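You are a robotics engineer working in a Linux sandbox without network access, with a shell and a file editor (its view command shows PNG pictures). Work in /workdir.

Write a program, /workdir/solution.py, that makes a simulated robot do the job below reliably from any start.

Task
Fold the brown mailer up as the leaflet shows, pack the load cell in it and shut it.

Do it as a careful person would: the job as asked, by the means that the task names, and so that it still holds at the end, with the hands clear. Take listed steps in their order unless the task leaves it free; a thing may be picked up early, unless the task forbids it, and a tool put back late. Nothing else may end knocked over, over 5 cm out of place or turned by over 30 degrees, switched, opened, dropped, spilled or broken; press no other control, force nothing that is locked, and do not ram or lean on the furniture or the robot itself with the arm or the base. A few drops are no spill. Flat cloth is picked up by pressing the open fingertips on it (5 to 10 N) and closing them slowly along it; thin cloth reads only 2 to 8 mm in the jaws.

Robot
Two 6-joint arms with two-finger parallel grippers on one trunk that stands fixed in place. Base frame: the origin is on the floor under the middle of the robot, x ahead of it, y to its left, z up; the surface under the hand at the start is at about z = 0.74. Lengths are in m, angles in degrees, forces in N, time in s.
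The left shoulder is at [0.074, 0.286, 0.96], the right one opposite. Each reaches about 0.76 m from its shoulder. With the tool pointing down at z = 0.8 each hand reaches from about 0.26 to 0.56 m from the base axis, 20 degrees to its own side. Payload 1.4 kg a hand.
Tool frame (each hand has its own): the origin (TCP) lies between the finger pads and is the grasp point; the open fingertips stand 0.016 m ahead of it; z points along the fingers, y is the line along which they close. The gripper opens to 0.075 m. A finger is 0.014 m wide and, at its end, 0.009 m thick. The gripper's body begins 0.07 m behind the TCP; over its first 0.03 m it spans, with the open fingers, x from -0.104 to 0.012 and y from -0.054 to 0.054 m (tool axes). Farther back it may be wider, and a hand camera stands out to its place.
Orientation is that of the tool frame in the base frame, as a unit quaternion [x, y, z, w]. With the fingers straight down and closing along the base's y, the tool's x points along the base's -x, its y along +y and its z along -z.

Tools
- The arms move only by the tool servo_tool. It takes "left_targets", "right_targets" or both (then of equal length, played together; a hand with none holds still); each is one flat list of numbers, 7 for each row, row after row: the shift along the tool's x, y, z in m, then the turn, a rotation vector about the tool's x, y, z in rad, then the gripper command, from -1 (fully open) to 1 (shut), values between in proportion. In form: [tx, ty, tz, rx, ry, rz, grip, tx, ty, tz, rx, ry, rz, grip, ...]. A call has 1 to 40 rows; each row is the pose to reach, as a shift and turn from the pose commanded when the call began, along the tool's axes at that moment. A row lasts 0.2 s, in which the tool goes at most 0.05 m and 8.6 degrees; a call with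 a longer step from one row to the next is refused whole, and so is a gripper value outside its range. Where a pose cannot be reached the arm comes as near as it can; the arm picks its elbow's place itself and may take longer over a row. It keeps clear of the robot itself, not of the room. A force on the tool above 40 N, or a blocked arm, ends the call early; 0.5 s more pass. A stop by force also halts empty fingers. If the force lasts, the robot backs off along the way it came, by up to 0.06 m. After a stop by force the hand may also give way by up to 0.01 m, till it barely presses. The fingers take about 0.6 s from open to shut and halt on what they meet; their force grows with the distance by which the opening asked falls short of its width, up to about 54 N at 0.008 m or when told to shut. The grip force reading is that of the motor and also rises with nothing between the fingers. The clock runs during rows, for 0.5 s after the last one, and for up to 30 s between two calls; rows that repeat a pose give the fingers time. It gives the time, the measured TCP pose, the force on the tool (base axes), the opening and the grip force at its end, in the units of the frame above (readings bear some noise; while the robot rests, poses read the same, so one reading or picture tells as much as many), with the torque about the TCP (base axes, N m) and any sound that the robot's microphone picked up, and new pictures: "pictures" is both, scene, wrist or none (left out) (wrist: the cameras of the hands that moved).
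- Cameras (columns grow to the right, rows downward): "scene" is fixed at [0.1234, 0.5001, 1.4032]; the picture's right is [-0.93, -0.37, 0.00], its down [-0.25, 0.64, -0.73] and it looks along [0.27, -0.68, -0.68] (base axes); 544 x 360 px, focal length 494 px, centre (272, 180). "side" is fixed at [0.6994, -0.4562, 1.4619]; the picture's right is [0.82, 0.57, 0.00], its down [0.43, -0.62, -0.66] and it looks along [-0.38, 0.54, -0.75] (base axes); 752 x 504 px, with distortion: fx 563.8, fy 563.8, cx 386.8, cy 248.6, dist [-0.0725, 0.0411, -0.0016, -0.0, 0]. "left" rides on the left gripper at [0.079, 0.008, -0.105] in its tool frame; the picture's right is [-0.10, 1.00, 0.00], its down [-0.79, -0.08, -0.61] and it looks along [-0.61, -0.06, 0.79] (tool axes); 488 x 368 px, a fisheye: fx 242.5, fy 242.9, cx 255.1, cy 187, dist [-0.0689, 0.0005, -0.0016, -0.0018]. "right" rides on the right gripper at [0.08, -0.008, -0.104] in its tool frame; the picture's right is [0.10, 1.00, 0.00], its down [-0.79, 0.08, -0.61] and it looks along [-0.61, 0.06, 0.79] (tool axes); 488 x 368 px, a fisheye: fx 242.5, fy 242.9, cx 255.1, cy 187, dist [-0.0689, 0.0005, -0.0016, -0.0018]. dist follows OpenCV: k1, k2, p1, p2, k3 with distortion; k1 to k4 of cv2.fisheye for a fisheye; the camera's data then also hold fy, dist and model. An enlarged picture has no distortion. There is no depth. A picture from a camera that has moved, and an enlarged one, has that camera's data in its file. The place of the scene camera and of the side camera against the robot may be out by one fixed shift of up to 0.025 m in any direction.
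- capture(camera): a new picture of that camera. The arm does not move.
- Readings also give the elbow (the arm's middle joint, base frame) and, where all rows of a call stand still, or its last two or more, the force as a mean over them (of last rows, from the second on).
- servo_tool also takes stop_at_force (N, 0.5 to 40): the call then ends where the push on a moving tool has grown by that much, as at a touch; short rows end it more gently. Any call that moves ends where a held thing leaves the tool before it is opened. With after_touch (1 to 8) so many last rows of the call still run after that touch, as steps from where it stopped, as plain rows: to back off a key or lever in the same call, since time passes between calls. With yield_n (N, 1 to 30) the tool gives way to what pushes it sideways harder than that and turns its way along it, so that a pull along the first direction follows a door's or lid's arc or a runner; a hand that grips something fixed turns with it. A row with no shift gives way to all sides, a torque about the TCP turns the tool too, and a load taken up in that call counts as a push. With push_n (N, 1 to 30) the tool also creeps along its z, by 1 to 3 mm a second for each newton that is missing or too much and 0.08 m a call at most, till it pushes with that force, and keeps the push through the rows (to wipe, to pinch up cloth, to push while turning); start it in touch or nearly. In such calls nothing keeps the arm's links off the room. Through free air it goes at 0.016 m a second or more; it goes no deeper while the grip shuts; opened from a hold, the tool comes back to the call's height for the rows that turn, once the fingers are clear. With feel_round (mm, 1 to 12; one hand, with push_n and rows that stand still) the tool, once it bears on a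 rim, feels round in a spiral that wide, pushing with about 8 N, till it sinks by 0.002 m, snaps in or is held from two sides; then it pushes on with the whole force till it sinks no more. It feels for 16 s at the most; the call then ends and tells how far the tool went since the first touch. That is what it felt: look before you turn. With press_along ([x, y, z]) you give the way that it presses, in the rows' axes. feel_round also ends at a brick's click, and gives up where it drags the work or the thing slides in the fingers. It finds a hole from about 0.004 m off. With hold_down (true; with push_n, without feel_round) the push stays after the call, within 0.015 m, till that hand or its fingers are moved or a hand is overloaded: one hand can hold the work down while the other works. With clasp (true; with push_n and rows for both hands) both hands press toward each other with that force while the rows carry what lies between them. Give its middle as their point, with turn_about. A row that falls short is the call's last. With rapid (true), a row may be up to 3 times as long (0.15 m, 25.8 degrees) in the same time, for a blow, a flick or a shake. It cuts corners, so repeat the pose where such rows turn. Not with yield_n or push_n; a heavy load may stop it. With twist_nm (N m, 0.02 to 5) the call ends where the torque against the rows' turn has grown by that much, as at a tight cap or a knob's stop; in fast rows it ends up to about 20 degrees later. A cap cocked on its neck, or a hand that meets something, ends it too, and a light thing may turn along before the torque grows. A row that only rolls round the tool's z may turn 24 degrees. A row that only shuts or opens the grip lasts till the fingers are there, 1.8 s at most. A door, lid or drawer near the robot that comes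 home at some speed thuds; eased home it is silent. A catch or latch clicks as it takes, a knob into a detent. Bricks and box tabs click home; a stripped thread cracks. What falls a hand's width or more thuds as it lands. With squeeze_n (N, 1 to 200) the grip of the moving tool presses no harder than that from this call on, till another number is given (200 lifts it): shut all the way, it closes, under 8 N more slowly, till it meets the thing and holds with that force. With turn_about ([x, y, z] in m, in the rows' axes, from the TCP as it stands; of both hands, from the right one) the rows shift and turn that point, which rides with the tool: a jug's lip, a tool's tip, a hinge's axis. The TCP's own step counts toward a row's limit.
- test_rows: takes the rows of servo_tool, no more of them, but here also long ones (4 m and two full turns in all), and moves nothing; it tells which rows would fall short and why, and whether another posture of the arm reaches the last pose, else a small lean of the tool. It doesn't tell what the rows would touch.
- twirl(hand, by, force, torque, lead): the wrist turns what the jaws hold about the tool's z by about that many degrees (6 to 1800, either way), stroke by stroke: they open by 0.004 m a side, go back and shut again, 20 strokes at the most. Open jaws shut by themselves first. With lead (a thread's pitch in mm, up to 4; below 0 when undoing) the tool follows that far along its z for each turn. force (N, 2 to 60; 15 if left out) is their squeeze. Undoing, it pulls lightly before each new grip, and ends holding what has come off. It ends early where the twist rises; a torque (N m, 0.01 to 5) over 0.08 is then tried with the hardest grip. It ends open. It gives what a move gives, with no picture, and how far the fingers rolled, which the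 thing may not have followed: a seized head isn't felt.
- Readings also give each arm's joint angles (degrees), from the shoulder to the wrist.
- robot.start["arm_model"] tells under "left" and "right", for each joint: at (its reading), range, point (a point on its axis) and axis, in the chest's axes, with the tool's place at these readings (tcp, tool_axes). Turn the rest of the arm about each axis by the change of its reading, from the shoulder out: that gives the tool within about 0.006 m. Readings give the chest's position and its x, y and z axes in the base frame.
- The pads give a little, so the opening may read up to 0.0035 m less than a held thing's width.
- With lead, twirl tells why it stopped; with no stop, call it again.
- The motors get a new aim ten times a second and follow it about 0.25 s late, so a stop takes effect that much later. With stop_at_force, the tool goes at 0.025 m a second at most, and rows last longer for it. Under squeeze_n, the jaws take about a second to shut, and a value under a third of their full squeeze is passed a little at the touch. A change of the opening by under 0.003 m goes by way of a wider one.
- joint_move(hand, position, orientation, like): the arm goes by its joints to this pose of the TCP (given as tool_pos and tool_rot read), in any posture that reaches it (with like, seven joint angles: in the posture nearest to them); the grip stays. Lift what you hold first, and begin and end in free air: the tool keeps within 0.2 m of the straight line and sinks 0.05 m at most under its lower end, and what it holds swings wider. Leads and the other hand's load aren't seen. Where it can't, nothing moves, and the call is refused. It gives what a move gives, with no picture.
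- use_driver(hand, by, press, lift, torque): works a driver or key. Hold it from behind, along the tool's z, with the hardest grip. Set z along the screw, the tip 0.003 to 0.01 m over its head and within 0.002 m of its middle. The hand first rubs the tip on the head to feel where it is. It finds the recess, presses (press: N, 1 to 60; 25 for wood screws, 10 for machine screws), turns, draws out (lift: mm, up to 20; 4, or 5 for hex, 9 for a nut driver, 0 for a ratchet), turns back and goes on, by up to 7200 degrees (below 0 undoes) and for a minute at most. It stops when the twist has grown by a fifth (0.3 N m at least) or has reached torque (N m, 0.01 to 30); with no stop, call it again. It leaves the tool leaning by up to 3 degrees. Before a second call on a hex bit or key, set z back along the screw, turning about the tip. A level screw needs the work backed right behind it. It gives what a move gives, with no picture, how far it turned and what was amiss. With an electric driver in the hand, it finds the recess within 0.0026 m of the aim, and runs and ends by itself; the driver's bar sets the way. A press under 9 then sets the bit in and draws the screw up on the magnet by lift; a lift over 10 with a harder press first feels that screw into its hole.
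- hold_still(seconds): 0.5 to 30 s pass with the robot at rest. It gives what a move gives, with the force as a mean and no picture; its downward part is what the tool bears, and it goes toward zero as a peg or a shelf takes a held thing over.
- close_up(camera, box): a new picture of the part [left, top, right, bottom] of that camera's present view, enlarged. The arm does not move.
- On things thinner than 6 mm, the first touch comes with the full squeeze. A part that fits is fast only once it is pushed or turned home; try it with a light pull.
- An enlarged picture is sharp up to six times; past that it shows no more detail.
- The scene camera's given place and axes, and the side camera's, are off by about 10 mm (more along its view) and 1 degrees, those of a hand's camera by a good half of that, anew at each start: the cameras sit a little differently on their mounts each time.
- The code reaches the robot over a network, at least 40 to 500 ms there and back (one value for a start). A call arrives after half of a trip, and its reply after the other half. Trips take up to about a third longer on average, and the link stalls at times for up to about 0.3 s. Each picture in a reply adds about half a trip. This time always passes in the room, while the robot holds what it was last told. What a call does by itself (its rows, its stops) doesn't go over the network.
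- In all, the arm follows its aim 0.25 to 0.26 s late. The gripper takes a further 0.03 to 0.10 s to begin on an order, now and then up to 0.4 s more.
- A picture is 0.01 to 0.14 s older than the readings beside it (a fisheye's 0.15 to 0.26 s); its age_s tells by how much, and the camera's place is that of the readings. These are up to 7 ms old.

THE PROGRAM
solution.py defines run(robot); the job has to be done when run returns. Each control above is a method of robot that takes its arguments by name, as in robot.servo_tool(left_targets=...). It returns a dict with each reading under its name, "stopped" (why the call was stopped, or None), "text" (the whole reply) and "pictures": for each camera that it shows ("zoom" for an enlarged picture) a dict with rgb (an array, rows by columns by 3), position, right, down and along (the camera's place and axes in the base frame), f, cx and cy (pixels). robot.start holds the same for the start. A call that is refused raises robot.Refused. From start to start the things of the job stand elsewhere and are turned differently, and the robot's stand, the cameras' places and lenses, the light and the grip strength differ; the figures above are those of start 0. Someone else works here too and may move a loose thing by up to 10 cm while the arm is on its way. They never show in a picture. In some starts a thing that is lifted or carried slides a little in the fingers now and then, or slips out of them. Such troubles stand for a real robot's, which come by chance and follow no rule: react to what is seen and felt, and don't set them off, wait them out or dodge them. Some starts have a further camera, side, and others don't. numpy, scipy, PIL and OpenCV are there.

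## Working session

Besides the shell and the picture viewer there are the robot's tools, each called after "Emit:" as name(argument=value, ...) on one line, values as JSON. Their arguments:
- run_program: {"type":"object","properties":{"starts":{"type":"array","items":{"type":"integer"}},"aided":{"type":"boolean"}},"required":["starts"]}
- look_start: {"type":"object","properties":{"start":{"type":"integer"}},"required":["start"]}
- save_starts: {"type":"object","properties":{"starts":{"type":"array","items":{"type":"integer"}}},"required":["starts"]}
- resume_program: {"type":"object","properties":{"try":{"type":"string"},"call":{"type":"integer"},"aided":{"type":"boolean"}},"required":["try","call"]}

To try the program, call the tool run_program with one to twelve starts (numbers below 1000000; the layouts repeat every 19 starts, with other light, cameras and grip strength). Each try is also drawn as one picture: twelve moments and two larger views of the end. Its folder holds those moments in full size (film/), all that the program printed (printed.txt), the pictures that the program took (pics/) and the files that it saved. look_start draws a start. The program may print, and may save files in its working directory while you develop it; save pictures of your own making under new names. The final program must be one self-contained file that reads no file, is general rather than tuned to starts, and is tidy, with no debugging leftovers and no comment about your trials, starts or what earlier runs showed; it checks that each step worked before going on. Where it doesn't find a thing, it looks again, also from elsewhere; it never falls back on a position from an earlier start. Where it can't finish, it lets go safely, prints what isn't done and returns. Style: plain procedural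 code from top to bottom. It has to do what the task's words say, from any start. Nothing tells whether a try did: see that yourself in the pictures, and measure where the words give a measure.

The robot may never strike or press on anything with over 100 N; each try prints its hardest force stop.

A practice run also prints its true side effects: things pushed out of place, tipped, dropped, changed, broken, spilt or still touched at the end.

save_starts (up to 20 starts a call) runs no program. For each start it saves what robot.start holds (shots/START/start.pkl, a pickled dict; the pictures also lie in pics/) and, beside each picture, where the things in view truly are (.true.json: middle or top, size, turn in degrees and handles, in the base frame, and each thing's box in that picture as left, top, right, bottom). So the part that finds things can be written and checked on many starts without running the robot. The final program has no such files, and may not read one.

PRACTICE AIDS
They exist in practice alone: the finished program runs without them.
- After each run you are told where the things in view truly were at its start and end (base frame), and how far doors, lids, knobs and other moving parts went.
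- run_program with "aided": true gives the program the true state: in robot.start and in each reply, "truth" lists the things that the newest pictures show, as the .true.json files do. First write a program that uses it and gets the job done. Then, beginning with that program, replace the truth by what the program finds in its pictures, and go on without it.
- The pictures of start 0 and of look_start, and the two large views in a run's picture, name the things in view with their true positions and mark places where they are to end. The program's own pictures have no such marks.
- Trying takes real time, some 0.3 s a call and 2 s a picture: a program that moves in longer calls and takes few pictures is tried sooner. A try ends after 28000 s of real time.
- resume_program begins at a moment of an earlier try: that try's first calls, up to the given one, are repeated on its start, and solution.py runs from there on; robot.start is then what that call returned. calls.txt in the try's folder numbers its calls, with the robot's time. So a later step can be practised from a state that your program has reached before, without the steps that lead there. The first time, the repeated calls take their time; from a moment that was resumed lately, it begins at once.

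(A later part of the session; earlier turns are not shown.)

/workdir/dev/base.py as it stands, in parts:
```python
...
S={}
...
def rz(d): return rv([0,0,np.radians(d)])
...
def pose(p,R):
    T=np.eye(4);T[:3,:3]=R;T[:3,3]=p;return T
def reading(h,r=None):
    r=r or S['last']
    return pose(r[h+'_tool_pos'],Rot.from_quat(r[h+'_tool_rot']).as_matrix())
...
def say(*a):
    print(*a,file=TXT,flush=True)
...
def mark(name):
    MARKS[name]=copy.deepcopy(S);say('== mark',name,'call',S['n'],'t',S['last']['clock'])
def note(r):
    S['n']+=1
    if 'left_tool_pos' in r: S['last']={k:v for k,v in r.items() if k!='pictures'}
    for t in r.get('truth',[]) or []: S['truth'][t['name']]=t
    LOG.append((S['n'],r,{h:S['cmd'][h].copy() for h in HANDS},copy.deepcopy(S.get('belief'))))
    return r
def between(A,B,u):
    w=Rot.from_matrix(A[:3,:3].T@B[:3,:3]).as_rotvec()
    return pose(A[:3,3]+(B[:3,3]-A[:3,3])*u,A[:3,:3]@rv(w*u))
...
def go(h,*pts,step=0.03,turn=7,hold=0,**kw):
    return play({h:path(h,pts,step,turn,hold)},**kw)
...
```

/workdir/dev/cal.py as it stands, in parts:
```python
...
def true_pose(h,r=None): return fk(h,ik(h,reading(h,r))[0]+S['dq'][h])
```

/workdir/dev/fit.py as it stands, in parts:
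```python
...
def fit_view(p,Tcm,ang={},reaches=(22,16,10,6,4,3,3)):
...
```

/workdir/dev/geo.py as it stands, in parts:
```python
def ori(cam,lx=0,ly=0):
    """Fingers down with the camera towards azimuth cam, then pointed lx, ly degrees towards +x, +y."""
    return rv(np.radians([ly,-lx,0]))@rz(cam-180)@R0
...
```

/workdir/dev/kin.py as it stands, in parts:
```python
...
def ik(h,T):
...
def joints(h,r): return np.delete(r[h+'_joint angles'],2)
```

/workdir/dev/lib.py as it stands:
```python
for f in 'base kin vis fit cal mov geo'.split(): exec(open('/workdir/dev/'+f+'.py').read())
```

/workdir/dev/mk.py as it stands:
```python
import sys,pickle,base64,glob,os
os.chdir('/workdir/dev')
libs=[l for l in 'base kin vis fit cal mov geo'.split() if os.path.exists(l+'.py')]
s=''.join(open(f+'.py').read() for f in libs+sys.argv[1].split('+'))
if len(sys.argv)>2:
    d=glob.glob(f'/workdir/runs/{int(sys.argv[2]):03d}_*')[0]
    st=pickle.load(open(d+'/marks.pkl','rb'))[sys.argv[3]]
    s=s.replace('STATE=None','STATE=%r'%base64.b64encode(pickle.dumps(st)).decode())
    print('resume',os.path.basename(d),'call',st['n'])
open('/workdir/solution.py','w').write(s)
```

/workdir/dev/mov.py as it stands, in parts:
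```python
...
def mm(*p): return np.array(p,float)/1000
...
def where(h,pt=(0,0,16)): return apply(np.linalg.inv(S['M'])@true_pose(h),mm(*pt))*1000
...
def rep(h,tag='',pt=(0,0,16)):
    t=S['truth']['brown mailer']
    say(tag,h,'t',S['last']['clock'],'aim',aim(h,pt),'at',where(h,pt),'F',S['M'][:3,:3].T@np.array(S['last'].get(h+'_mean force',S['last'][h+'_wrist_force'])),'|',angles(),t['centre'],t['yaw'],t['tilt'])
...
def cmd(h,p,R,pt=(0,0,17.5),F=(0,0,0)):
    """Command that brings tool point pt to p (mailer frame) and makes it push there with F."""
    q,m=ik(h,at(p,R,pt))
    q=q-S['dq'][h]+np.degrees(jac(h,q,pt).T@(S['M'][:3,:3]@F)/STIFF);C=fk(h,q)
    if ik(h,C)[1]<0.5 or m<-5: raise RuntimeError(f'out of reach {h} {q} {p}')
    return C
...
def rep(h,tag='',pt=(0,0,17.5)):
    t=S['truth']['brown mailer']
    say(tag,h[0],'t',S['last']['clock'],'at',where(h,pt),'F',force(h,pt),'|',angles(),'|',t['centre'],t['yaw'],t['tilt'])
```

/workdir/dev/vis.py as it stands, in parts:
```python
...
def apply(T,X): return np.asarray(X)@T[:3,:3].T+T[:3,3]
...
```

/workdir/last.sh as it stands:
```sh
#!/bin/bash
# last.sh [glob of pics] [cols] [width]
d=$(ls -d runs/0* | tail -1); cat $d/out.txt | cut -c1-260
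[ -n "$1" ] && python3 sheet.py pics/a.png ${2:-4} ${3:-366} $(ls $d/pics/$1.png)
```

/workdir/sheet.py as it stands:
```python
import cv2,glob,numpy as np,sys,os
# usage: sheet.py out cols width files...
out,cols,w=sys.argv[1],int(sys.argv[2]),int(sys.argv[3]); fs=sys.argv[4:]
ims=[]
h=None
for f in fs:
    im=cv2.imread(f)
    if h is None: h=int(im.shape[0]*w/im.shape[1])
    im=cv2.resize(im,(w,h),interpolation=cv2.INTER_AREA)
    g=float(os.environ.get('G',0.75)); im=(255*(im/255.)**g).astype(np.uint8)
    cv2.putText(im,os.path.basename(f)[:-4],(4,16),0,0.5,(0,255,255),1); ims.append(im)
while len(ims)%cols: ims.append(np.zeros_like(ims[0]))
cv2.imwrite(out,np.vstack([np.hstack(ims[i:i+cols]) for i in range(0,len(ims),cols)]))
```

```bash
cd /workdir; ./last.sh '*zoom*' 4 366 | sed 's/ l t [0-9.]* at//'
```

```text
hold r t 56.0 at [70.5 33.9 -5.5] F [ -0.4  -0.  -15.8] |  | [0.4, 0.043, 0.742] -73.0 0
== mark hold call 18 t 56.0
trial 1 [0. 3.] 4 3
 [ -23.1 -103.5    0.7] F [-0.1  0.2 -3.4] |  | [0.4, 0.043, 0.742] -73.0 0
 [-22.5 -90.6   0.9] F [-0.1  5.4 -3.3] |  | [0.4, 0.043, 0.741] -73.0 0
2 [-26.8 -87.5   1.2] F [ 0.4  4.7 -1.7] |  | [0.403, 0.045, 0.742] -75.0 0
4 [-28.9 -85.8   1.6] F [ 0.8  4.4 -0.2] |  | [0.404, 0.046, 0.742] -76.0 0
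7 [-29.9 -84.9   2.7] F [1.  4.1 1.6] | fw=1 | [0.404, 0.047, 0.742] -76.0 0
10 [-31.6 -83.2   6.3] F [1.3 3.9 2.4] | fw=3 rbe=1 row=1 | [0.405, 0.047, 0.742] -77.0 1
fw=3 rbe=1 row=1
trial 1 [ 0. -3.] 4 3
 [ -21.9 -102.8    0.2] F [-0.1 -0.  -3.1] | fw=1 rbe=1 rlw=1 row=1 | [0.405, 0.048, 0.742] -77.0 0
 [-21.2 -83.   -0.1] F [ 0.   4.2 -2.5] | fw=1 rbe=1 rlw=1 row=1 | [0.406, 0.048, 0.742] -78.0 0
2 [-23.4 -81.3  -0.1] F [ 0.2  3.9 -0.9] | fw=1 rbe=1 rlw=1 row=1 | [0.407, 0.049, 0.742] -79.0 0
4 [-24.  -80.9   0.6] F [0.4 3.7 0.4] | fw=1 rbe=1 rlw=1 row=1 | [0.408, 0.049, 0.742] -79.0 0
7 [-26.1 -79.    1. ] F [0.8 3.3 2.5] | fw=1 rbe=1 rlw=1 row=1 | [0.409, 0.05, 0.742] -80.0 0
10 [-28.  -77.4   5.4] F [1.1 3.  2.9] | fw=3 rbe=1 rlw=1 row=1 | [0.41, 0.051, 0.743] -81.0 1
fw=3 rbe=1 rlw=1 row=1
trial 1 [ 0. 12.] 4 3
 [ -23.2 -102.7    2.7] F [-0.1  0.5 -4.5] | fw=1 rbe=1 rlw=1 row=1 | [0.41, 0.051, 0.742] -81.0 0
 [-18.7 -68.5   4.8] F [-0.2  1.1 -1.5] | rbe=1 rlw=1 row=1 | [0.41, 0.051, 0.742] -81.0 0
2 [-18.1 -66.7   5.8] F [-0.1  0.4 -0.2] | rbe=1 rlw=1 row=1 | [0.41, 0.051, 0.742] -81.0 0
4 [-19.3 -66.6   6.5] F [0.  0.1 1.1] | rbe=1 rlw=1 row=1 | [0.41, 0.051, 0.742] -81.0 0
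7 [-18.6 -65.4  10.8] F [0.  0.  1.4] | rbe=1 rlw=1 row=1 | [0.41, 0.051, 0.742] -81.0 0
10 [-17.9 -63.4  16.4] F [ 0.1 -0.2  1.3] | rbe=1 rlw=1 row=1 | [0.41, 0.051, 0.742] -81.0 0
rbe=1 rlw=1 row=1
trial 1 [15.  3.] 4 3
 [ -26.8 -104.9   -0.7] F [ 0.3  0.3 -3.5] | rbe=1 rlw=1 row=1 | [0.41, 0.051, 0.742] -81.0 0
 [-20.5 -64.3   3.5] F [ 0.   0.8 -0.7] | rbe=1 rlw=1 row=1 | [0.41, 0.051, 0.742] -81.0 0
2 [-20.  -62.4   4.5] F [-0.1  0.3  0.8] | rbe=1 rlw=1 row=1 | [0.41, 0.051, 0.742] -81.0 0
4 [-18.2 -61.2   6.8] F [-0.3  0.1  1.7] | rbe=1 rlw=1 row=1 | [0.41, 0.051, 0.742] -81.0 0
7 [-17.6 -59.5  11.7] F [-0.1 -0.2  1.7] | rbe=1 rlw=1 row=1 | [0.41, 0.051, 0.742] -81.0 0
10 [-15.4 -58.4  17. ] F [-0.1 -0.1  1.5] | rbe=1 rlw=1 row=1 | [0.41, 0.051, 0.742] -81.0 0
rbe=1 rlw=1 row=1
trial 0 [0. 8.] 4 3
 [ -22.2 -102.8    1.2] F [-0.2  0.1 -3.5] | rbe=1 rlw=1 row=1 | [0.41, 0.051, 0.742] -81.0 0
 [-21.1 -69.7   2. ] F [ 0.2  2.  -2. ] | rbe=1 rlw=1 row=1 | [0.411, 0.051, 0.742] -82.0 0
2 [-21.  -69.6   2.4] F [ 0.2  1.8 -0.6] | rbe=1 rlw=1 row=1 | [0.411, 0.052, 0.742] -82.0 0
4 [-21.2 -69.6   3.3] F [0.3 1.7 0.5] | rbe=1 rlw=1 row=1 | [0.411, 0.052, 0.742] -82.0 0
7 [-15.9 -62.1   9.2] F [-0.   0.4  0.8] | rbe=1 rlw=1 row=1 | [0.411, 0.052, 0.742] -82.0 0
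10 [-16.  -62.   11.8] F [-0.   0.3  1.9] | rbe=1 rlw=1 row=1 | [0.411, 0.052, 0.742] -82.0 0
rbe=1 rlw=1 row=1
trial 1 [0. 3.] 7 3
 [ -23.8 -103.1    0.7] F [-0.   0.1 -3.4] | rbe=1 rlw=1 row=1 | [0.411, 0.052, 0.742] -82.0 0
 [-21.6 -68.5   2.3] F [ 0.2  4.4 -1.7] | rbe=1 rlw=1 row=1 | [0.412, 0.052, 0.742] -83.0 0
2 [-24.1 -66.1   2.9] F [ 0.5  4.  -0.2] | rbe=1 rlw=1 row=1 | [0.414, 0.054, 0.742] -84.0 0
4 [-24.8 -65.6   3.7] F [0.7 3.7 0.8] | fw=1 rbe=1 rlw=1 row=1 | [0.414, 0.054, 0.742] -85.0 0
7 [-27.3 -62.8   5.4] F [1.2 2.9 2.6] | fw=2 rbe=1 rlw=1 row=1 | [0.416, 0.055, 0.743] -86.0 1
10 [-27.6 -62.3   9.3] F [1.4 2.8 3. ] | bw=1 fw=5 rbe=2 rlw=1 row=2 | [0.417, 0.055, 0.744] -86.0 2
bw=1 fw=5 rbe=2 rlw=1 row=2
== mark end call 84 t 134.2
```

View /workdir/pics/a.png

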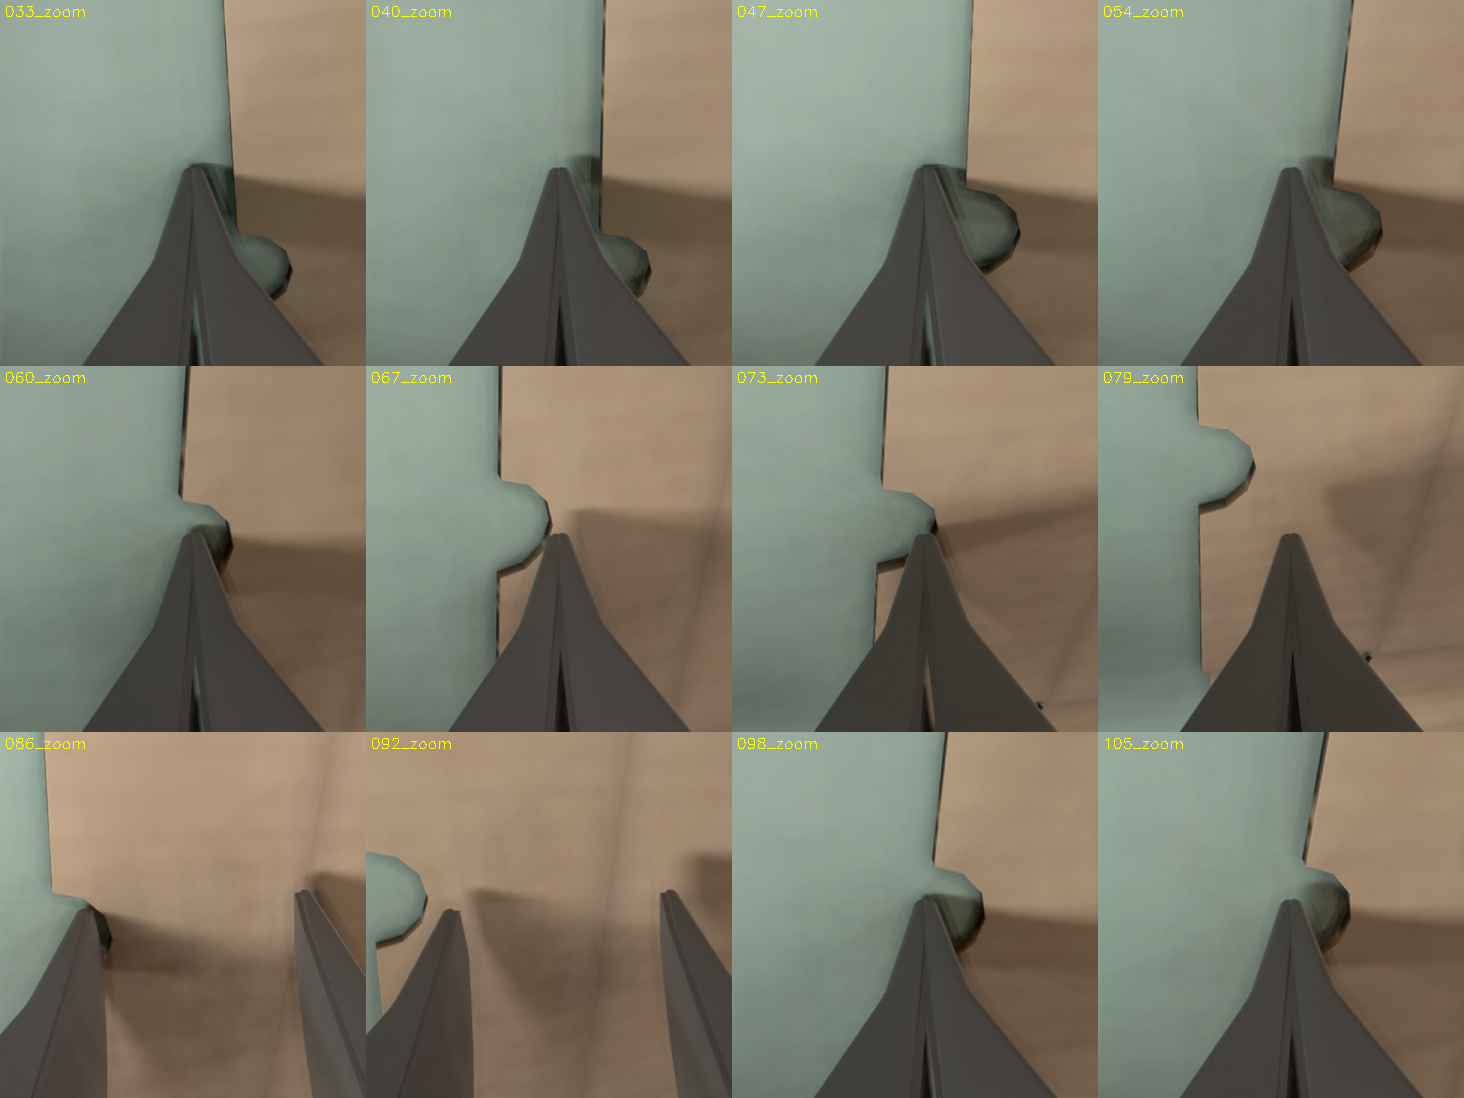

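```bash
cd /workdir/dev; cat >> geo.py <<'E'
def seen(h,p,ang={}):
    Tcm=np.linalg.inv(true_pose(h)@S['X'][h])@S['M']
    Tcm,n,N,e,_=fit_view(p,Tcm,ang,reaches=(12,8,5,3,3))
    return np.linalg.inv(S['X'][h]@Tcm)
def grip_for(w): return 1-w/37.5
def opening(h): return S['last'][h+'_opening']*1000
E
cat > e8.py <<'E'
def main():
    h='left';x=-28;w=72
    def look(tag,r):
        G=seen(h,r['pictures'][h],{'front':S['truth']['brown mailer front wall']['now']});o=opening(h)/2
        rep(h,tag,(0,o+3.7,17.5));say('   open %.1f grip %.1f'%(2*o,r[h+'_grip_force']),'seen out',apply(G,mm(0,-o,17.5))*1000,'in',apply(G,mm(0,o+3.7,17.5))*1000)
    W=ori(180,0,-2.5);pt=(0,w/2+3.7,17.5);y=-98+w+3.7
    go(h,(cmd(h,(x,y,60),W,pt),grip_for(w)),cmd(h,(x,y,12),W,pt))
    W=ori(180,0,3.5)
    look('above',go(h,cmd(h,(x,y,12),W,pt),hold=2,pictures='wrist'))
    mid=(0,w/2-12,17.5);P=np.array([x,y,2.8])+W@(np.array(mid)-pt)
    look('press',go(h,cmd(h,P,W,mid),cmd(h,P,W,mid,(0,0,-22)),step=.006,hold=2,pictures='wrist'))
    look('squeeze',go(h,(S['cmd'][h],1),hold=5,squeeze_n=10,pictures='wrist'))
    pt=(0,opening(h)/2+7.5,17.5);P=where(h,pt);P[2]=2.8
    for a in (0,-5,-10,-16,-22,-28):
        look(a,go(h,cmd(h,P,ori(180,0,a),pt,(0,0,-20)),step=.006,turn=2,hold=2,pictures='wrist'))
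    look('open',go(h,(S['cmd'][h],-1),hold=4,squeeze_n=200,pictures='wrist'))
    look('up',go(h,cmd(h,P+[0,0,50],ori(180,0,0),pt),hold=2,pictures='wrist'))
    mark('a')
E
python3 mk.py e8 8 cal
```

```text
resume 008_start10 call 16
```

Emit:
resume_program(try="008_start10", call=16, aided=true)

```text
start 10: the program ran to its end; ended at 78 s after 12 calls; force stops 0; side effects: none; picture: runs/017_start10/film.png
truly, at the start (base frame, m): brown mailer middle [0.4, 0.043, 0.741], turned -73.0 degrees; load cell middle [0.547, -0.141, 0.758], turned 27.0 degrees; brown mailer inside top [0.404, 0.044, 0.743], turned -73.0 degrees; brown mailer left front ear middle [0.31, 0.108, 0.741], turned to -0.0 degrees (shut 90.0, open 0.0); red cable nut middle [0.435, -0.377, 0.897], turned -90.0 degrees; brown mailer left outer wall middle [0.371, 0.137, 0.741], turned to -0.0 degrees (shut 90.0, open 0.0); cable bushing middle [0.435, -0.377, 0.881], turned -90.0 degrees; brown mailer left wall top middle [0.363, 0.163, 0.741], turned to -0.0 degrees (shut 90.0, open 0.0); brown mailer front wall middle [0.335, 0.023, 0.741], turned to 0.0 degrees (shut 90.0, open 0.0); blue head plate middle [0.435, -0.377, 0.869], turned -90.0 degrees; brown mailer left inner wall middle [0.355, 0.189, 0.741], turned to -0.0 degrees (shut 90.0, open 0.0); rubber middle [0.435, -0.377, 0.855], turned -90.0 degrees; neck disc middle [0.435, -0.377, 0.842], turned -90.0 degrees; brown mailer left back ear middle [0.438, 0.148, 0.741], turned to 0.0 degrees (shut 90.0, open 0.0); rubber middle [0.435, -0.377, 0.83], turned -90.0 degrees; brown mailer back wall middle [0.466, 0.064, 0.741], turned to -0.0 degrees (shut 90.0, open 0.0)
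truly, at the end (base frame, m): brown mailer middle [0.393, 0.04, 0.741], turned -73.0 degrees; load cell middle [0.547, -0.141, 0.758], turned 27.0 degrees; brown mailer inside top [0.397, 0.042, 0.743], turned -73.0 degrees; brown mailer front wall middle [0.328, 0.021, 0.742], turned to 0.2 degrees (shut 90.0, open 0.0); brown mailer left front ear middle [0.304, 0.106, 0.742], turned to 0.2 degrees (shut 90.0, open 0.0); brown mailer left outer wall middle [0.365, 0.134, 0.742], turned to 0.1 degrees (shut 90.0, open 0.0); brown mailer right front ear middle [0.355, -0.064, 0.742], turned to 0.3 degrees (shut 90.0, open 0.0); brown mailer left wall top middle [0.357, 0.161, 0.742], turned to -0.0 degrees (shut 90.0, open 0.0); brown mailer back wall middle [0.459, 0.06, 0.742], turned to 0.1 degrees (shut 90.0, open 0.0); brown mailer right outer wall middle [0.422, -0.053, 0.742], turned to 0.2 degrees (shut 90.0, open 0.0); brown mailer left inner wall middle [0.349, 0.187, 0.742], turned to -0.0 degrees (shut 90.0, open 0.0); brown mailer left back ear middle [0.432, 0.145, 0.742], turned to 0.0 degrees (shut 90.0, open 0.0); brown mailer right wall top middle [0.43, -0.08, 0.742], turned to -0.0 degrees (shut 90.0, open 0.0); brown mailer right back ear middle [0.483, -0.025, 0.742], turned to 0.0 degrees (shut 90.0, open 0.0); red cable nut middle [0.435, -0.377, 0.897], turned -90.0 degrees; cable bushing middle [0.435, -0.377, 0.881], turned -90.0 degrees
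truly, parts that move: brown mailer left front ear turns from 90 (shut) to 0 (open) degrees: -0 at the start, -0 to 0.2 on the way, 0.2 at the end; brown mailer left outer wall turns from 90 (shut) to 0 (open) degrees: -0 at the start, -0 to 0.2 on the way, 0.1 at the end; brown mailer left wall top turns from 90 (shut) to 0 (open) degrees: -0 at the start, -0 to -0 on the way, -0 at the end; brown mailer front wall turns from 90 (shut) to 0 (open) degrees: 0 at the start, 0 to 12.8 on the way, 0.2 at the end; brown mailer left inner wall turns from 90 (shut) to 0 (open) degrees: -0 at the start, -0 to -0 on the way, -0 at the end; brown mailer left back ear turns from 90 (shut) to 0 (open) degrees: 0 at the start, 0 to 0 on the way, 0 at the end; brown mailer back wall turns from 90 (shut) to 0 (open) degrees: -0 at the start, -0 to 0.2 on the way, 0.1 at the end; brown mailer right front ear turns from 90 (shut) to 0 (open) degrees: -0 at the start, -0 to 0.3 on the way, 0.3 at the end
```

```bash
cd /workdir; ./last.sh '*left' 4 366 | sed 's/ l t [0-9.]* at//'
```

```text
above [-28.8 -21.4   9.9] F [ 0.1 -0.2  1.1] |  | [0.4, 0.043, 0.741] -73.0 0
   open 71.9 grip 0.1 seen out [-28.4 -95.    6.1] in [-28.8 -19.5  10.1]
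press [-28.  -23.9   1.1] F [ -1.    0.6 -20.9] |  | [0.4, 0.043, 0.741] -73.0 0
   open 71.5 grip 0.0 seen out [-26.5 -94.4   1. ] in [-27.  -19.3   3.3]
squeeze [-27.5 -34.    1.1] F [ -1.2   0.7 -21.7] |  | [0.398, 0.043, 0.741] -73.0 0
   open 60.0 grip 5.3 seen out [-26.6 -91.9   1. ] in [-26.6 -28.2   3.1]
0 [-28.4 -33.1   0.9] F [ -0.7  -1.5 -18.7] | fw=1 | [0.398, 0.043, 0.741] -73.0 0
   open 60.0 grip 10.2 seen out [-26.6 -91.9   1.6] in [-26.6 -28.2   2.9]
-5 [-28.3 -32.6   1. ] F [ -0.6  -1.6 -18.7] | fw=7 | [0.398, 0.043, 0.741] -73.0 0
   open 59.6 grip 8.6 seen out [-26.7 -91.4   6.6] in [-26.8 -28.3   2.9]
-10 [-28.  -32.4   1.2] F [ -0.6  -1.5 -18.6] | fw=13 | [0.398, 0.043, 0.741] -73.0 0
   open 59.6 grip 7.6 seen out [-26.7 -90.9  11.6] in [-26.8 -28.2   2.7]
-16 [-26.6 -35.9   2. ] F [ -0.3  -2.4 -18. ] |  | [0.397, 0.042, 0.741] -73.0 0
   open 41.6 grip 0.1 seen out [-27.1 -74.2  14.3] in [-26.9 -30.3   3.1]
-22 [-23.6 -45.    3.2] F [ -0.   -4.2 -15.7] |  | [0.391, 0.039, 0.741] -73.0 0
   open 0.6 grip 0.1 seen out [-26.6 -38.7   5.7] in [-26.5 -34.6   4.3]
-28 [-23.2 -44.5   3.4] F [ -0.1  -3.6 -15.3] |  | [0.391, 0.039, 0.741] -73.0 0
   open 0.7 grip 0.2 seen out [-26.5 -35.    4.8] in [-26.4 -31.    3. ]
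open [-24.6 -40.9   2.6] F [ -1.5   0.8 -19.8] |  | [0.391, 0.039, 0.741] -73.0 0
   open 73.9 grip 0.0 seen out [-26.3 -97.5  42.1] in [-26.2 -30.4   3. ]
up [-29.5 -25.6  50.4] F [ 0.1 -0.4  1.3] |  | [0.393, 0.04, 0.741] -73.0 0
   open 75.0 grip 0.1 seen out [-27.6 -96.1  51.2] in [-28.4 -17.4  50.4]
== mark a call 28 t 78.1
== mark end call 28 t 78.1
```

View /workdir/pics/a.png

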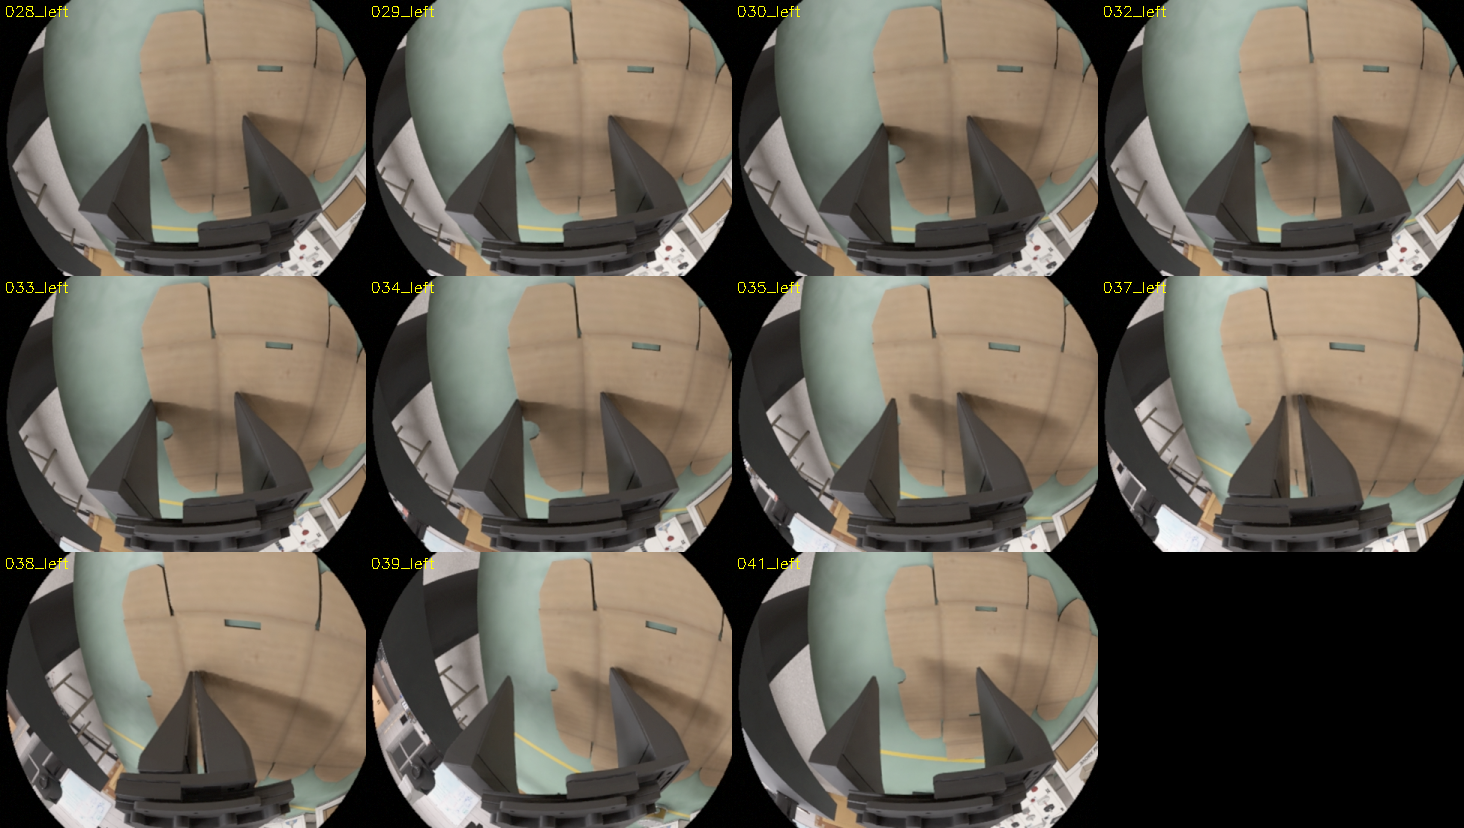

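```bash
cd /workdir/dev; cat >> geo.py <<'E'
def tang():
    out={}
    for n,t in S['truth'].items():
        if 'now' in t:
            w=n.split()[2:];s={'left':'L','right':'R'}.get(w[0],'');k=' '.join(w[1:] if s else w)
            out[{'front wall':'front','back wall':'back','lid':'lid','tuck flap':'flap','outer wall':'outer','wall top':'top','inner wall':'inner','front ear':'fear','back ear':'bear','lid wing':'wing'}[k]+s]=t['now']
    return out
def relook(h,r=None):
    r=r or go(h,S['cmd'][h],hold=2,pictures='wrist')
    G=seen(h,r['pictures'][h],tang());S['M']=true_pose(h)@np.linalg.inv(G);return G
E
cat > e8.py <<'E'
def main():
    h='left';x=-28;w=72
    def look(tag,r):
        G=seen(h,r['pictures'][h],tang());o=opening(h)/2
        rep(h,tag,(0,o+3.7,17.5));say('   open %.1f grip %.1f'%(2*o,r[h+'_grip_force']),'seen out',apply(G,mm(0,-o,17.5))*1000,'in',apply(G,mm(0,o+3.7,17.5))*1000)
    for sq,press,roll,turn in ((10,22,5,6),(16,26,5,6),(24,30,5,6),(16,26,7,6)):
        say('trial',sq,press,roll,turn)
        W=ori(180,0,roll);pt=(0,w/2+3.7,17.5);y=-98+w+3.7
        go(h,(cmd(h,(x,y,60),W,pt),grip_for(w)),cmd(h,(x,y,16),W,pt));relook(h)
        mid=(0,w/2-16,17.5);P=np.array([x,y,2.8])+W@(np.array(mid)-pt)
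        go(h,cmd(h,P,W,mid),cmd(h,P,W,mid,(0,0,-press)),step=.008,hold=1)
        look('squeeze',go(h,(S['cmd'][h],1),hold=6,squeeze_n=sq,pictures='wrist'))
        pt=(0,opening(h)/2+7.5,17.5);P=where(h,pt);P[2]=2.8
        look('lift',go(h,*[cmd(h,P,ori(180,0,a),pt,(0,0,-press)) for a in (0,-6,-12,-18,-24,-28)],step=.02,turn=turn+1,hold=1,pictures='wrist'))
        go(h,(S['cmd'][h],-1),hold=2,squeeze_n=200)
        look('up',go(h,cmd(h,P+[0,0,50],ori(180,0,0),pt),hold=2,pictures='wrist'))
        if tang()['front']>5: break
    mark('a')
E
python3 mk.py e8 8 cal
```

```text
resume 008_start10 call 16
```

Emit:
resume_program(try="008_start10", call=16, aided=true)

```text
start 10: the program ran to its end; ended at 69 s after 7 calls; force stops 0; side effects: none; picture: runs/018_start10/film.png
truly, at the start (base frame, m): brown mailer middle [0.4, 0.043, 0.741], turned -73.0 degrees; load cell middle [0.547, -0.141, 0.758], turned 27.0 degrees; brown mailer inside top [0.404, 0.044, 0.743], turned -73.0 degrees; brown mailer left front ear middle [0.31, 0.108, 0.741], turned to -0.0 degrees (shut 90.0, open 0.0); red cable nut middle [0.435, -0.377, 0.897], turned -90.0 degrees; brown mailer left outer wall middle [0.371, 0.137, 0.741], turned to -0.0 degrees (shut 90.0, open 0.0); cable bushing middle [0.435, -0.377, 0.881], turned -90.0 degrees; brown mailer left wall top middle [0.363, 0.163, 0.741], turned to -0.0 degrees (shut 90.0, open 0.0); brown mailer front wall middle [0.335, 0.023, 0.741], turned to 0.0 degrees (shut 90.0, open 0.0); blue head plate middle [0.435, -0.377, 0.869], turned -90.0 degrees; brown mailer left inner wall middle [0.355, 0.189, 0.741], turned to -0.0 degrees (shut 90.0, open 0.0); rubber middle [0.435, -0.377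, 0.855], turned -90.0 degrees; neck disc middle [0.435, -0.377, 0.842], turned -90.0 degrees; brown mailer left back ear middle [0.438, 0.148, 0.741], turned to 0.0 degrees (shut 90.0, open 0.0); rubber middle [0.435, -0.377, 0.83], turned -90.0 degrees; brown mailer back wall middle [0.466, 0.064, 0.741], turned to -0.0 degrees (shut 90.0, open 0.0)
truly, at the end (base frame, m): brown mailer middle [0.401, 0.045, 0.742], turned -73.0 degrees; load cell middle [0.547, -0.141, 0.758], turned 27.0 degrees; brown mailer inside top [0.405, 0.046, 0.743], turned -73.0 degrees; brown mailer front wall middle [0.336, 0.025, 0.746], turned to 10.0 degrees (shut 90.0, open 0.0); brown mailer left front ear middle [0.311, 0.11, 0.745], turned to 0.0 degrees (shut 90.0, open 0.0); brown mailer right front ear middle [0.364, -0.059, 0.746], turned to 0.2 degrees (shut 90.0, open 0.0); brown mailer left outer wall middle [0.372, 0.138, 0.742], turned to 0.1 degrees (shut 90.0, open 0.0); brown mailer left wall top middle [0.364, 0.165, 0.742], turned to -0.0 degrees (shut 90.0, open 0.0); brown mailer right outer wall middle [0.43, -0.049, 0.742], turned to 0.2 degrees (shut 90.0, open 0.0); brown mailer back wall middle [0.467, 0.065, 0.742], turned to -0.0 degrees (shut 90.0, open 0.0); brown mailer left inner wall middle [0.356, 0.191, 0.742], turned to -0.0 degrees (shut 90.0, open 0.0); brown mailer left back ear middle [0.439, 0.149, 0.742], turned to 0.0 degrees (shut 90.0, open 0.0); brown mailer right wall top middle [0.439, -0.075, 0.742], turned to -0.0 degrees (shut 90.0, open 0.0); brown mailer right back ear middle [0.491, -0.02, 0.742], turned to 0.0 degrees (shut 90.0, open 0.0); red cable nut middle [0.435, -0.377, 0.897], turned -90.0 degrees; cable bushing middle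 [0.435, -0.377, 0.881], turned -90.0 degrees
truly, parts that move: brown mailer left front ear turns from 90 (shut) to 0 (open) degrees: -0 at the start, -0 to -0 on the way, 0 at the end; brown mailer left outer wall turns from 90 (shut) to 0 (open) degrees: -0 at the start, -0 to 0.1 on the way, 0.1 at the end; brown mailer left wall top turns from 90 (shut) to 0 (open) degrees: -0 at the start, -0 to -0 on the way, -0 at the end; brown mailer front wall turns from 90 (shut) to 0 (open) degrees: 0 at the start, 0 to 31.2 on the way, 10 at the end; brown mailer left inner wall turns from 90 (shut) to 0 (open) degrees: -0 at the start, -0 to -0 on the way, -0 at the end; brown mailer left back ear turns from 90 (shut) to 0 (open) degrees: 0 at the start, 0 to 0 on the way, 0 at the end; brown mailer back wall turns from 90 (shut) to 0 (open) degrees: -0 at the start, -0 to -0 on the way, -0 at the end; brown mailer right front ear turns from 90 (shut) to 0 (open) degrees: -0 at the start, -0 to 0.2 on the way, 0.2 at the end
```

```bash
cd /workdir; ./last.sh | sed 's/ l t [0-9.]* at//'
```

```text
trial 10 22 5 6
squeeze [-28.4 -43.5   1.2] F [ -1.3   1.3 -22.8] |  | [0.397, 0.042, 0.741] -72.0 0
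   open 49.4 grip 9.6 seen out [-28.3 -91.7   1. ] in [-28.1 -38.6   3. ]
lift [-26.9 -41.4   3.1] F [ -0.7  -1.3 -21.2] | fw=31 | [0.397, 0.042, 0.741] -72.0 0
   open 48.0 grip 7.3 seen out [-28.6 -84.6  26.6] in [-28.2 -38.3   3.5]
!! left hand out of reach, approached as far as the arm can row 1 (row 1: the arm can't take that pose from this posture; short by 0.0 m and 7.0 degrees)
up [-24.  -25.3  50.2] F [ 2.   1.8 -1.8] | fw=10 | [0.401, 0.045, 0.742] -73.0 0
   open 74.4 grip 0.0 seen out [ -17.6 -103.7   54.6] in [-22.1 -25.8  49.5]
== mark a call 23 t 68.5
== mark end call 23 t 68.5
```

```bash
cd /workdir/dev; python3 - <<'E'
exec(open('/workdir/dev/lib.py').read())
for n,r,c,_ in pickle.load(open('../runs/018_start10/log.pkl','rb')):
    print(n,r['clock'],ik('left',c['left'])[0],joints('left',r),r['left_opening'],[k for k in r if 'reach' in k])
print(r['text'][:1200])
st=pickle.load(open('../shots/10/start.pkl','rb'));print([j['range'] for j in st['arm_model']['left']['joints']] if 'joints' in st['arm_model']['left'] else st['arm_model']['left'])
E
```

```text
17 50.7 [ 46.2  43.2  95.7  41.7  93.9 -24.3] [ 45.9  42.8  95.6  41.8  93.7 -23.9] 0.0719 []
18 51.9 [ 46.2  43.2  95.7  41.7  93.9 -24.3] [ 45.9  42.8  95.6  41.8  93.6 -23.9] 0.0719 []
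19 55.1 [ 46.3  50.2  99.8  36.3  87.3 -23.9] [ 45.4  44.3  96.5  40.   91.5 -24.9] 0.0716 []
20 61.9 [ 46.3  50.2  99.8  36.3  87.3 -23.9] [ 46.2  44.5  96.6  40.6  90.9 -24.4] 0.0494 []
21 64.2 [ 35.4  66.1  69.6  60.9  69.7 -41.4] [ 35.8  60.4  67.6  71.8  68.5 -38.1] 0.048 []
22 66.7 [ 35.4  66.1  69.6  60.9  69.7 -41.4] [ 35.9  59.8  67.3  75.3  67.2 -37.6] 0.0743 ['left hand out of reach, approached as far as the arm can']
23 68.5 [ 45.5  39.   92.3  51.3  89.3 -25.1] [ 44.3  46.6  80.   61.7  87.8 -23.3] 0.0744 []
clock: 68.5
left_tool_pos: [0.3324, 0.0498, 0.8109]
left_tool_rot: [0.553, 0.83, -0.006, -0.074]
left_wrist_force: [1.7, -0.9, 0.2]
left_mean force: [4.48, -2.94, -0.66]
left_ft_torque: [-0.03, -0.02, -0.03]
left_opening: 0.0744
left_grip_force: 0.0
left_joint angles: [44.3, 46.6, 0.0, 80.0, 61.7, 87.8, -23.3]
left_elbow: [0.2112, 0.1526, 1.1395]
right_tool_pos: [0.2706, -0.3007, 0.9488]
right_tool_rot: [0.001, 1.0, 0.0, 0.0]
right_wrist_force: [1.3, 0.0, -0.4]
right_mean force: [0.92, 0.32, 0.22]
right_ft_torque: [-0.04, -0.05, 0.01]
right_opening: 0.075
right_grip_force: 0.2
right_joint angles: [-0.1, -3.4, 0.0, 114.9, 68.4, 90.0, 0.0]
right_elbow: [0.0663, -0.3008, 1.2232]
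left joints allow a turn about the tool's z of: [90.0, -140.0]
chest position: [0.0001, 0.0, 0.9601]
chest axes: [[1.0, 0.0, 0.0], [0.0, 1.0, 0.0], [0.0, 0.0, 1.0]]
{'at': [32.88, 19.47, 0.0, 88.16, 72.62, 90.4, 32.92], 'range': [[-148.0, 173.0], [-88.0, 118.0], [0.0, 0.0], [2.0, 175.0], [-88.0, 88.0], [2.0, 178.0], [-118.0, 118.0]], 'point': [[0.06, 0.3, -0.0409], [0.0768, 0.2891, 0.0], [0.0768, 0.2891, 0.0], [0.1507, 0.2413, 0.2489], [0.362, 0.1047, 0.2319], [0.3949, 0.0835, 0.1577], [0.3618, 0.1052, 0.1226]], 'axis': [[0.0, 0.0, -1.0], [0.5429, 0.8398, 0.0], [0.0, 0.0, 0.0], [0.5429, 0.8398, 0.0], [0.5429, 0.8398, 0.0], [0.8398, -0.5429, -0.0043], [-0.0002, -0.0082, 1.0]], 'slides': [False, False, False, False, False, False, False], 'tcp': [0.3178, 0.1063, -0.0084], 'tool_axes': [[-1.0, -0.0007, -0.0002], [-0.0007, 1.0, 0.0082], [0.0002, 0.0082, -1.0]]}
```

```bash
cd /workdir/dev; python3 - <<'E'
exec(open('/workdir/dev/lib.py').read())
for d in ('017','018'):
  for n,r,c,_ in pickle.load(open(f'../runs/{d}_start10/log.pkl','rb'))[-5:]:
    E=np.linalg.inv(c['left'])@reading('left',r)
    print(n,r['clock'],joints('left',r)-ik('left',c['left'])[0],'%.0f mm %.1f deg'%(np.linalg.norm(E[:3,3])*1000,np.degrees(Rot.from_matrix(E[:3,:3]).magnitude())),r['left_wrist_force'],[k for k in r if 'reach' in k])
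E
tail -4 ../runs/018_start10/calls.txt | cut -c1-420
```

```text
24 69.5 [-0.1 -4.9 -2.2  5.   2.7  1. ] 44 mm 3.6 deg [-1.0, 1.8, 17.5] []
25 71.7 [-0.6 -4.7 -1.9  4.4  1.8  0.8] 42 mm 2.9 deg [5.4, -1.5, 14.5] []
26 73.6 [-0.5 -4.5 -1.6  6.1  0.2  1.5] 43 mm 1.9 deg [0.4, 1.4, 15.5] []
27 76.1 [ 0.9 -5.2 -1.9 11.3 -3.4  2.7] 65 mm 6.2 deg [-0.6, -3.6, 20.4] []
28 78.1 [-0.3 -0.   0.6 -0.6 -0.3 -0.3] 3 mm 0.4 deg [4.0, -3.6, 0.1] []
19 55.1 [-0.9 -5.9 -3.3  3.7  4.2 -1. ] 59 mm 6.8 deg [3.7, 1.2, 22.1] []
20 61.9 [-0.1 -5.7 -3.2  4.3  3.6 -0.5] 54 mm 5.8 deg [0.4, 0.0, 23.8] []
21 64.2 [ 0.4 -5.7 -2.  10.9 -1.2  3.3] 62 mm 5.1 deg [-3.5, 0.4, 20.2] []
22 66.7 [ 0.5 -6.3 -2.3 14.4 -2.5  3.8] 77 mm 8.1 deg [-1.4, 0.7, 1.5] ['left hand out of reach, approached as far as the arm can']
23 68.5 [ -1.2   7.6 -12.3  10.4  -1.5   1.8] 11 mm 6.7 deg [1.7, -0.9, 0.2] []
20 61.9 s servo_tool
21 64.2 s servo_tool
22 66.7 s servo_tool
23 68.5 s servo_tool
```

```bash
cd /workdir/dev; cat > s1.py <<'E'
def resync(h,T):
    r=ROBOT.joint_move(hand=h,position=T[:3,3].tolist(),orientation=Rot.from_matrix(T[:3,:3]).as_quat().tolist())
    S['cmd'][h]=T.copy();note(r)
def drag(h,goal,cam):
    M0=S['M'];W=ori(cam);p=(0,30,2.8);pt=(0,0,17.5)
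    go(h,(cmd(h,(0,30,60),W),-1),cmd(h,(0,30,10),W))
    go(h,cmd(h,p,W),cmd(h,p,W,pt,(0,0,-14)),step=.008,hold=1);rep(h,'press')
    pts=[];C=pose(mm(*p),np.eye(3))
    for u in np.linspace(0,1,13)[1:]:
        S['M']=between(M0@C,goal@C,u)@np.linalg.inv(C);pts.append(cmd(h,p,W,pt,(0,0,-14)))
    go(h,*pts,step=.012,turn=5,hold=2);rep(h,'dragged')
    relook(h,go(h,cmd(h,p,W),cmd(h,(0,30,60),W),step=.015,hold=2,pictures='wrist'));rep(h,'up')
def stroke(h,x,lean,w=74,press=20,y0=-98):
    def look(tag,r):
        G=seen(h,r['pictures'][h],tang());o=opening(h)/2
        rep(h,tag,(0,o+3.7,17.5));say('   open %.1f grip %.1f'%(2*o,r[h+'_grip_force']),'seen out',apply(G,mm(0,-o,17.5))*1000,'in',apply(G,mm(0,o+3.7,17.5))*1000)
    W=ori(180,0,4);pt=(0,w/2+3.7,17.5);y=y0+w+3.7
    go(h,(cmd(h,(x,y,60),W,pt),grip_for(w)));relook(h)
    mid=(0,w/2-16,17.5);P=np.array([x,y,2.8])+W@(np.array(mid)-pt)
    go(h,cmd(h,P+[0,0,8],W,mid));go(h,cmd(h,P,W,mid),cmd(h,P,W,mid,(0,0,-press)),step=.008,hold=1)
    look('squeeze',go(h,(S['cmd'][h],1),hold=2,squeeze_n=10,pictures='wrist'))
    pt=(0,opening(h)/2+7.5,17.5);P=where(h,pt);P[2]=2.8
    r=go(h,*[cmd(h,P,ori(180,0,a),pt,(0,0,-press*(1+a/200))) for a in np.linspace(0,-lean,9)],step=.03,turn=8,hold=1,pictures='wrist');look('lift',r)
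    W=ori(180,0,-lean)
    go(h,(cmd(h,P,W,pt,(0,0,-4)),grip_for(opening(h)+12)),(cmd(h,P+[0,-4,10],W,pt),grip_for(opening(h)+12)),step=.04,squeeze_n=200)
    look('up',go(h,cmd(h,P+[0,-4,60],W,pt),cmd(h,P+[0,0,70],ori(180,0,0),pt),hold=2,pictures='wrist'))
E
cat > e9.py <<'E'
def main():
    h='left'
    drag(h,pose([.39,.10,.74],rz(-15)),180);mark('dragged')
    stroke(h,-28,48);mark('s1')
    stroke(h,-28,48);mark('s2')
E
python3 mk.py s1+e9 8 cal
```

```text
resume 008_start10 call 16
```

Emit:
resume_program(try="008_start10", call=16, aided=true)

```text
start 10: the program ran to its end; ended at 96 s after 20 calls; force stops 1, the hardest at 40 N; side effects: none; picture: runs/019_start10/film.png
truly, at the start (base frame, m): brown mailer middle [0.4, 0.043, 0.741], turned -73.0 degrees; load cell middle [0.547, -0.141, 0.758], turned 27.0 degrees; brown mailer inside top [0.404, 0.044, 0.743], turned -73.0 degrees; brown mailer left front ear middle [0.31, 0.108, 0.741], turned to -0.0 degrees (shut 90.0, open 0.0); red cable nut middle [0.435, -0.377, 0.897], turned -90.0 degrees; brown mailer left outer wall middle [0.371, 0.137, 0.741], turned to -0.0 degrees (shut 90.0, open 0.0); cable bushing middle [0.435, -0.377, 0.881], turned -90.0 degrees; brown mailer left wall top middle [0.363, 0.163, 0.741], turned to -0.0 degrees (shut 90.0, open 0.0); brown mailer front wall middle [0.335, 0.023, 0.741], turned to 0.0 degrees (shut 90.0, open 0.0); blue head plate middle [0.435, -0.377, 0.869], turned -90.0 degrees; brown mailer left inner wall middle [0.355, 0.189, 0.741], turned to -0.0 degrees (shut 90.0, open 0.0); rubber middle [0.435, -0.377, 0.855], turned -90.0 degrees; neck disc middle [0.435, -0.377, 0.842], turned -90.0 degrees;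 brown mailer left back ear middle [0.438, 0.148, 0.741], turned to 0.0 degrees (shut 90.0, open 0.0); rubber middle [0.435, -0.377, 0.83], turned -90.0 degrees; brown mailer back wall middle [0.466, 0.064, 0.741], turned to -0.0 degrees (shut 90.0, open 0.0)
truly, at the end (base frame, m): brown mailer middle [0.394, 0.071, 0.742], turned -64.0 degrees; load cell middle [0.547, -0.141, 0.758], turned 27.0 degrees; brown mailer inside top [0.397, 0.072, 0.743], turned -64.0 degrees; brown mailer front wall middle [0.333, 0.04, 0.742], turned to 0.3 degrees (shut 90.0, open 0.0); brown mailer right front ear middle [0.373, -0.038, 0.742], turned to 0.1 degrees (shut 90.0, open 0.0); brown mailer right outer wall middle [0.437, -0.017, 0.742], turned to 0.5 degrees (shut 90.0, open 0.0); brown mailer right wall top middle [0.449, -0.042, 0.742], turned to -0.0 degrees (shut 90.0, open 0.0); brown mailer back wall middle [0.455, 0.101, 0.742], turned to 0.0 degrees (shut 90.0, open 0.0); brown mailer right back ear middle [0.493, 0.021, 0.742], turned to 0.5 degrees (shut 90.0, open 0.0); brown mailer left front ear middle [0.295, 0.12, 0.742], turned to 0.1 degrees (shut 90.0, open 0.0); brown mailer right inner wall middle [0.461, -0.067, 0.742], turned to -0.0 degrees (shut 90.0, open 0.0); brown mailer left outer wall middle [0.351, 0.159, 0.742], turned to 0.3 degrees (shut 90.0, open 0.0); brown mailer left back ear middle [0.415, 0.18, 0.742], turned to 0.4 degrees (shut 90.0, open 0.0); brown mailer left wall top middle [0.338, 0.183, 0.742], turned to -0.0 degrees (shut 90.0, open 0.0); brown mailer lid middle [0.515, 0.13, 0.742], turned to 0.0 degrees (shut 90.0, open 0.0); red cable nut middle [0.435, -0.377, 0.897], turned -90.0 degrees
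truly, parts that move: brown mailer left front ear turns from 90 (shut) to 0 (open) degrees: -0 at the start, -0 to 0.1 on the way, 0.1 at the end; brown mailer left outer wall turns from 90 (shut) to 0 (open) degrees: -0 at the start, -0 to 0.3 on the way, 0.3 at the end; brown mailer left wall top turns from 90 (shut) to 0 (open) degrees: -0 at the start, -0 to -0 on the way, -0 at the end; brown mailer front wall turns from 90 (shut) to 0 (open) degrees: 0 at the start, 0 to 0.3 on the way, 0.3 at the end; brown mailer left inner wall turns from 90 (shut) to 0 (open) degrees: -0 at the start, -0 to -0 on the way, -0 at the end; brown mailer left back ear turns from 90 (shut) to 0 (open) degrees: 0 at the start, 0 to 0.4 on the way, 0.4 at the end; brown mailer back wall turns from 90 (shut) to 0 (open) degrees: -0 at the start, -0 to 0.1 on the way, 0 at the end; brown mailer right back ear turns from 90 (shut) to 0 (open) degrees: 0 at the start, 0 to 0.5 on the way, 0.5 at the end
```

```bash
cd /workdir; ./last.sh | sed 's/ l t [0-9.]* at//'
```

```text
press [-0.7 28.5  2.5] F [ -0.5  -0.4 -13.9] |  | [0.4, 0.043, 0.741] -73.0 0
dragged [43.  12.4  4. ] F [ -3.5   1.7 -11. ] |  | [0.397, 0.077, 0.742] -65.0 0
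up [ 8.4 27.1 58.5] F [0.3 0.  1.3] |  | [0.392, 0.083, 0.741] -64.0 0
== mark dragged call 20 t 59.1
STOP stopped in row 1 (left hand): the force on the tool passed its limit at 40 N (the readings are from after the stop); the commanded pose is now the measured one
squeeze [-32.7 -28.1  13.9] F [0. 0. 0.] | row=1 | [0.392, 0.083, 0.742] -64.0 0
   open 65.2 grip 0.0 seen out [-24.2 -97.5  11.8] in [-23.6 -28.6  13.2]
lift [-27.  -38.4  11.1] F [-1.8  0.1 -8.6] | row=1 | [0.393, 0.076, 0.741] -64.0 0
   open 0.0 grip 42.4 seen out [-35.3 -42.6  10.4] in [-35.4 -40.    7.8]
up [-29.7 -56.2  70.6] F [-0.7  0.3  1.3] |  | [0.393, 0.076, 0.742] -64.0 0
   open 11.8 grip 0.1 seen out [-21.  -76.2  63.9] in [-21.7 -60.7  64.5]
== mark s1 call 28 t 76.3
squeeze [-21.3 -33.6   4.9] F [ -1.2   1.1 -20.9] |  | [0.393, 0.075, 0.741] -64.0 0
   open 53.6 grip 6.2 seen out [-28.3 -97.2  -8. ] in [-31.1 -40.   -6. ]
lift [-19.5 -37.4   6.6] F [ -1.2  -0.2 -10.7] |  | [0.394, 0.072, 0.741] -64.0 0
   open 13.7 grip 0.1 seen out [-33.7 -42.1  22.6] in [-33.4 -30.4   9.8]
up [-18.1 -49.4  71.2] F [-0.8  0.3  1. ] |  | [0.394, 0.071, 0.742] -64.0 0
   open 25.7 grip 0.0 seen out [-12.6 -81.2  69.4] in [-13.7 -51.9  70.2]
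== mark s2 call 36 t 95.8
== mark end call 36 t 95.8
```

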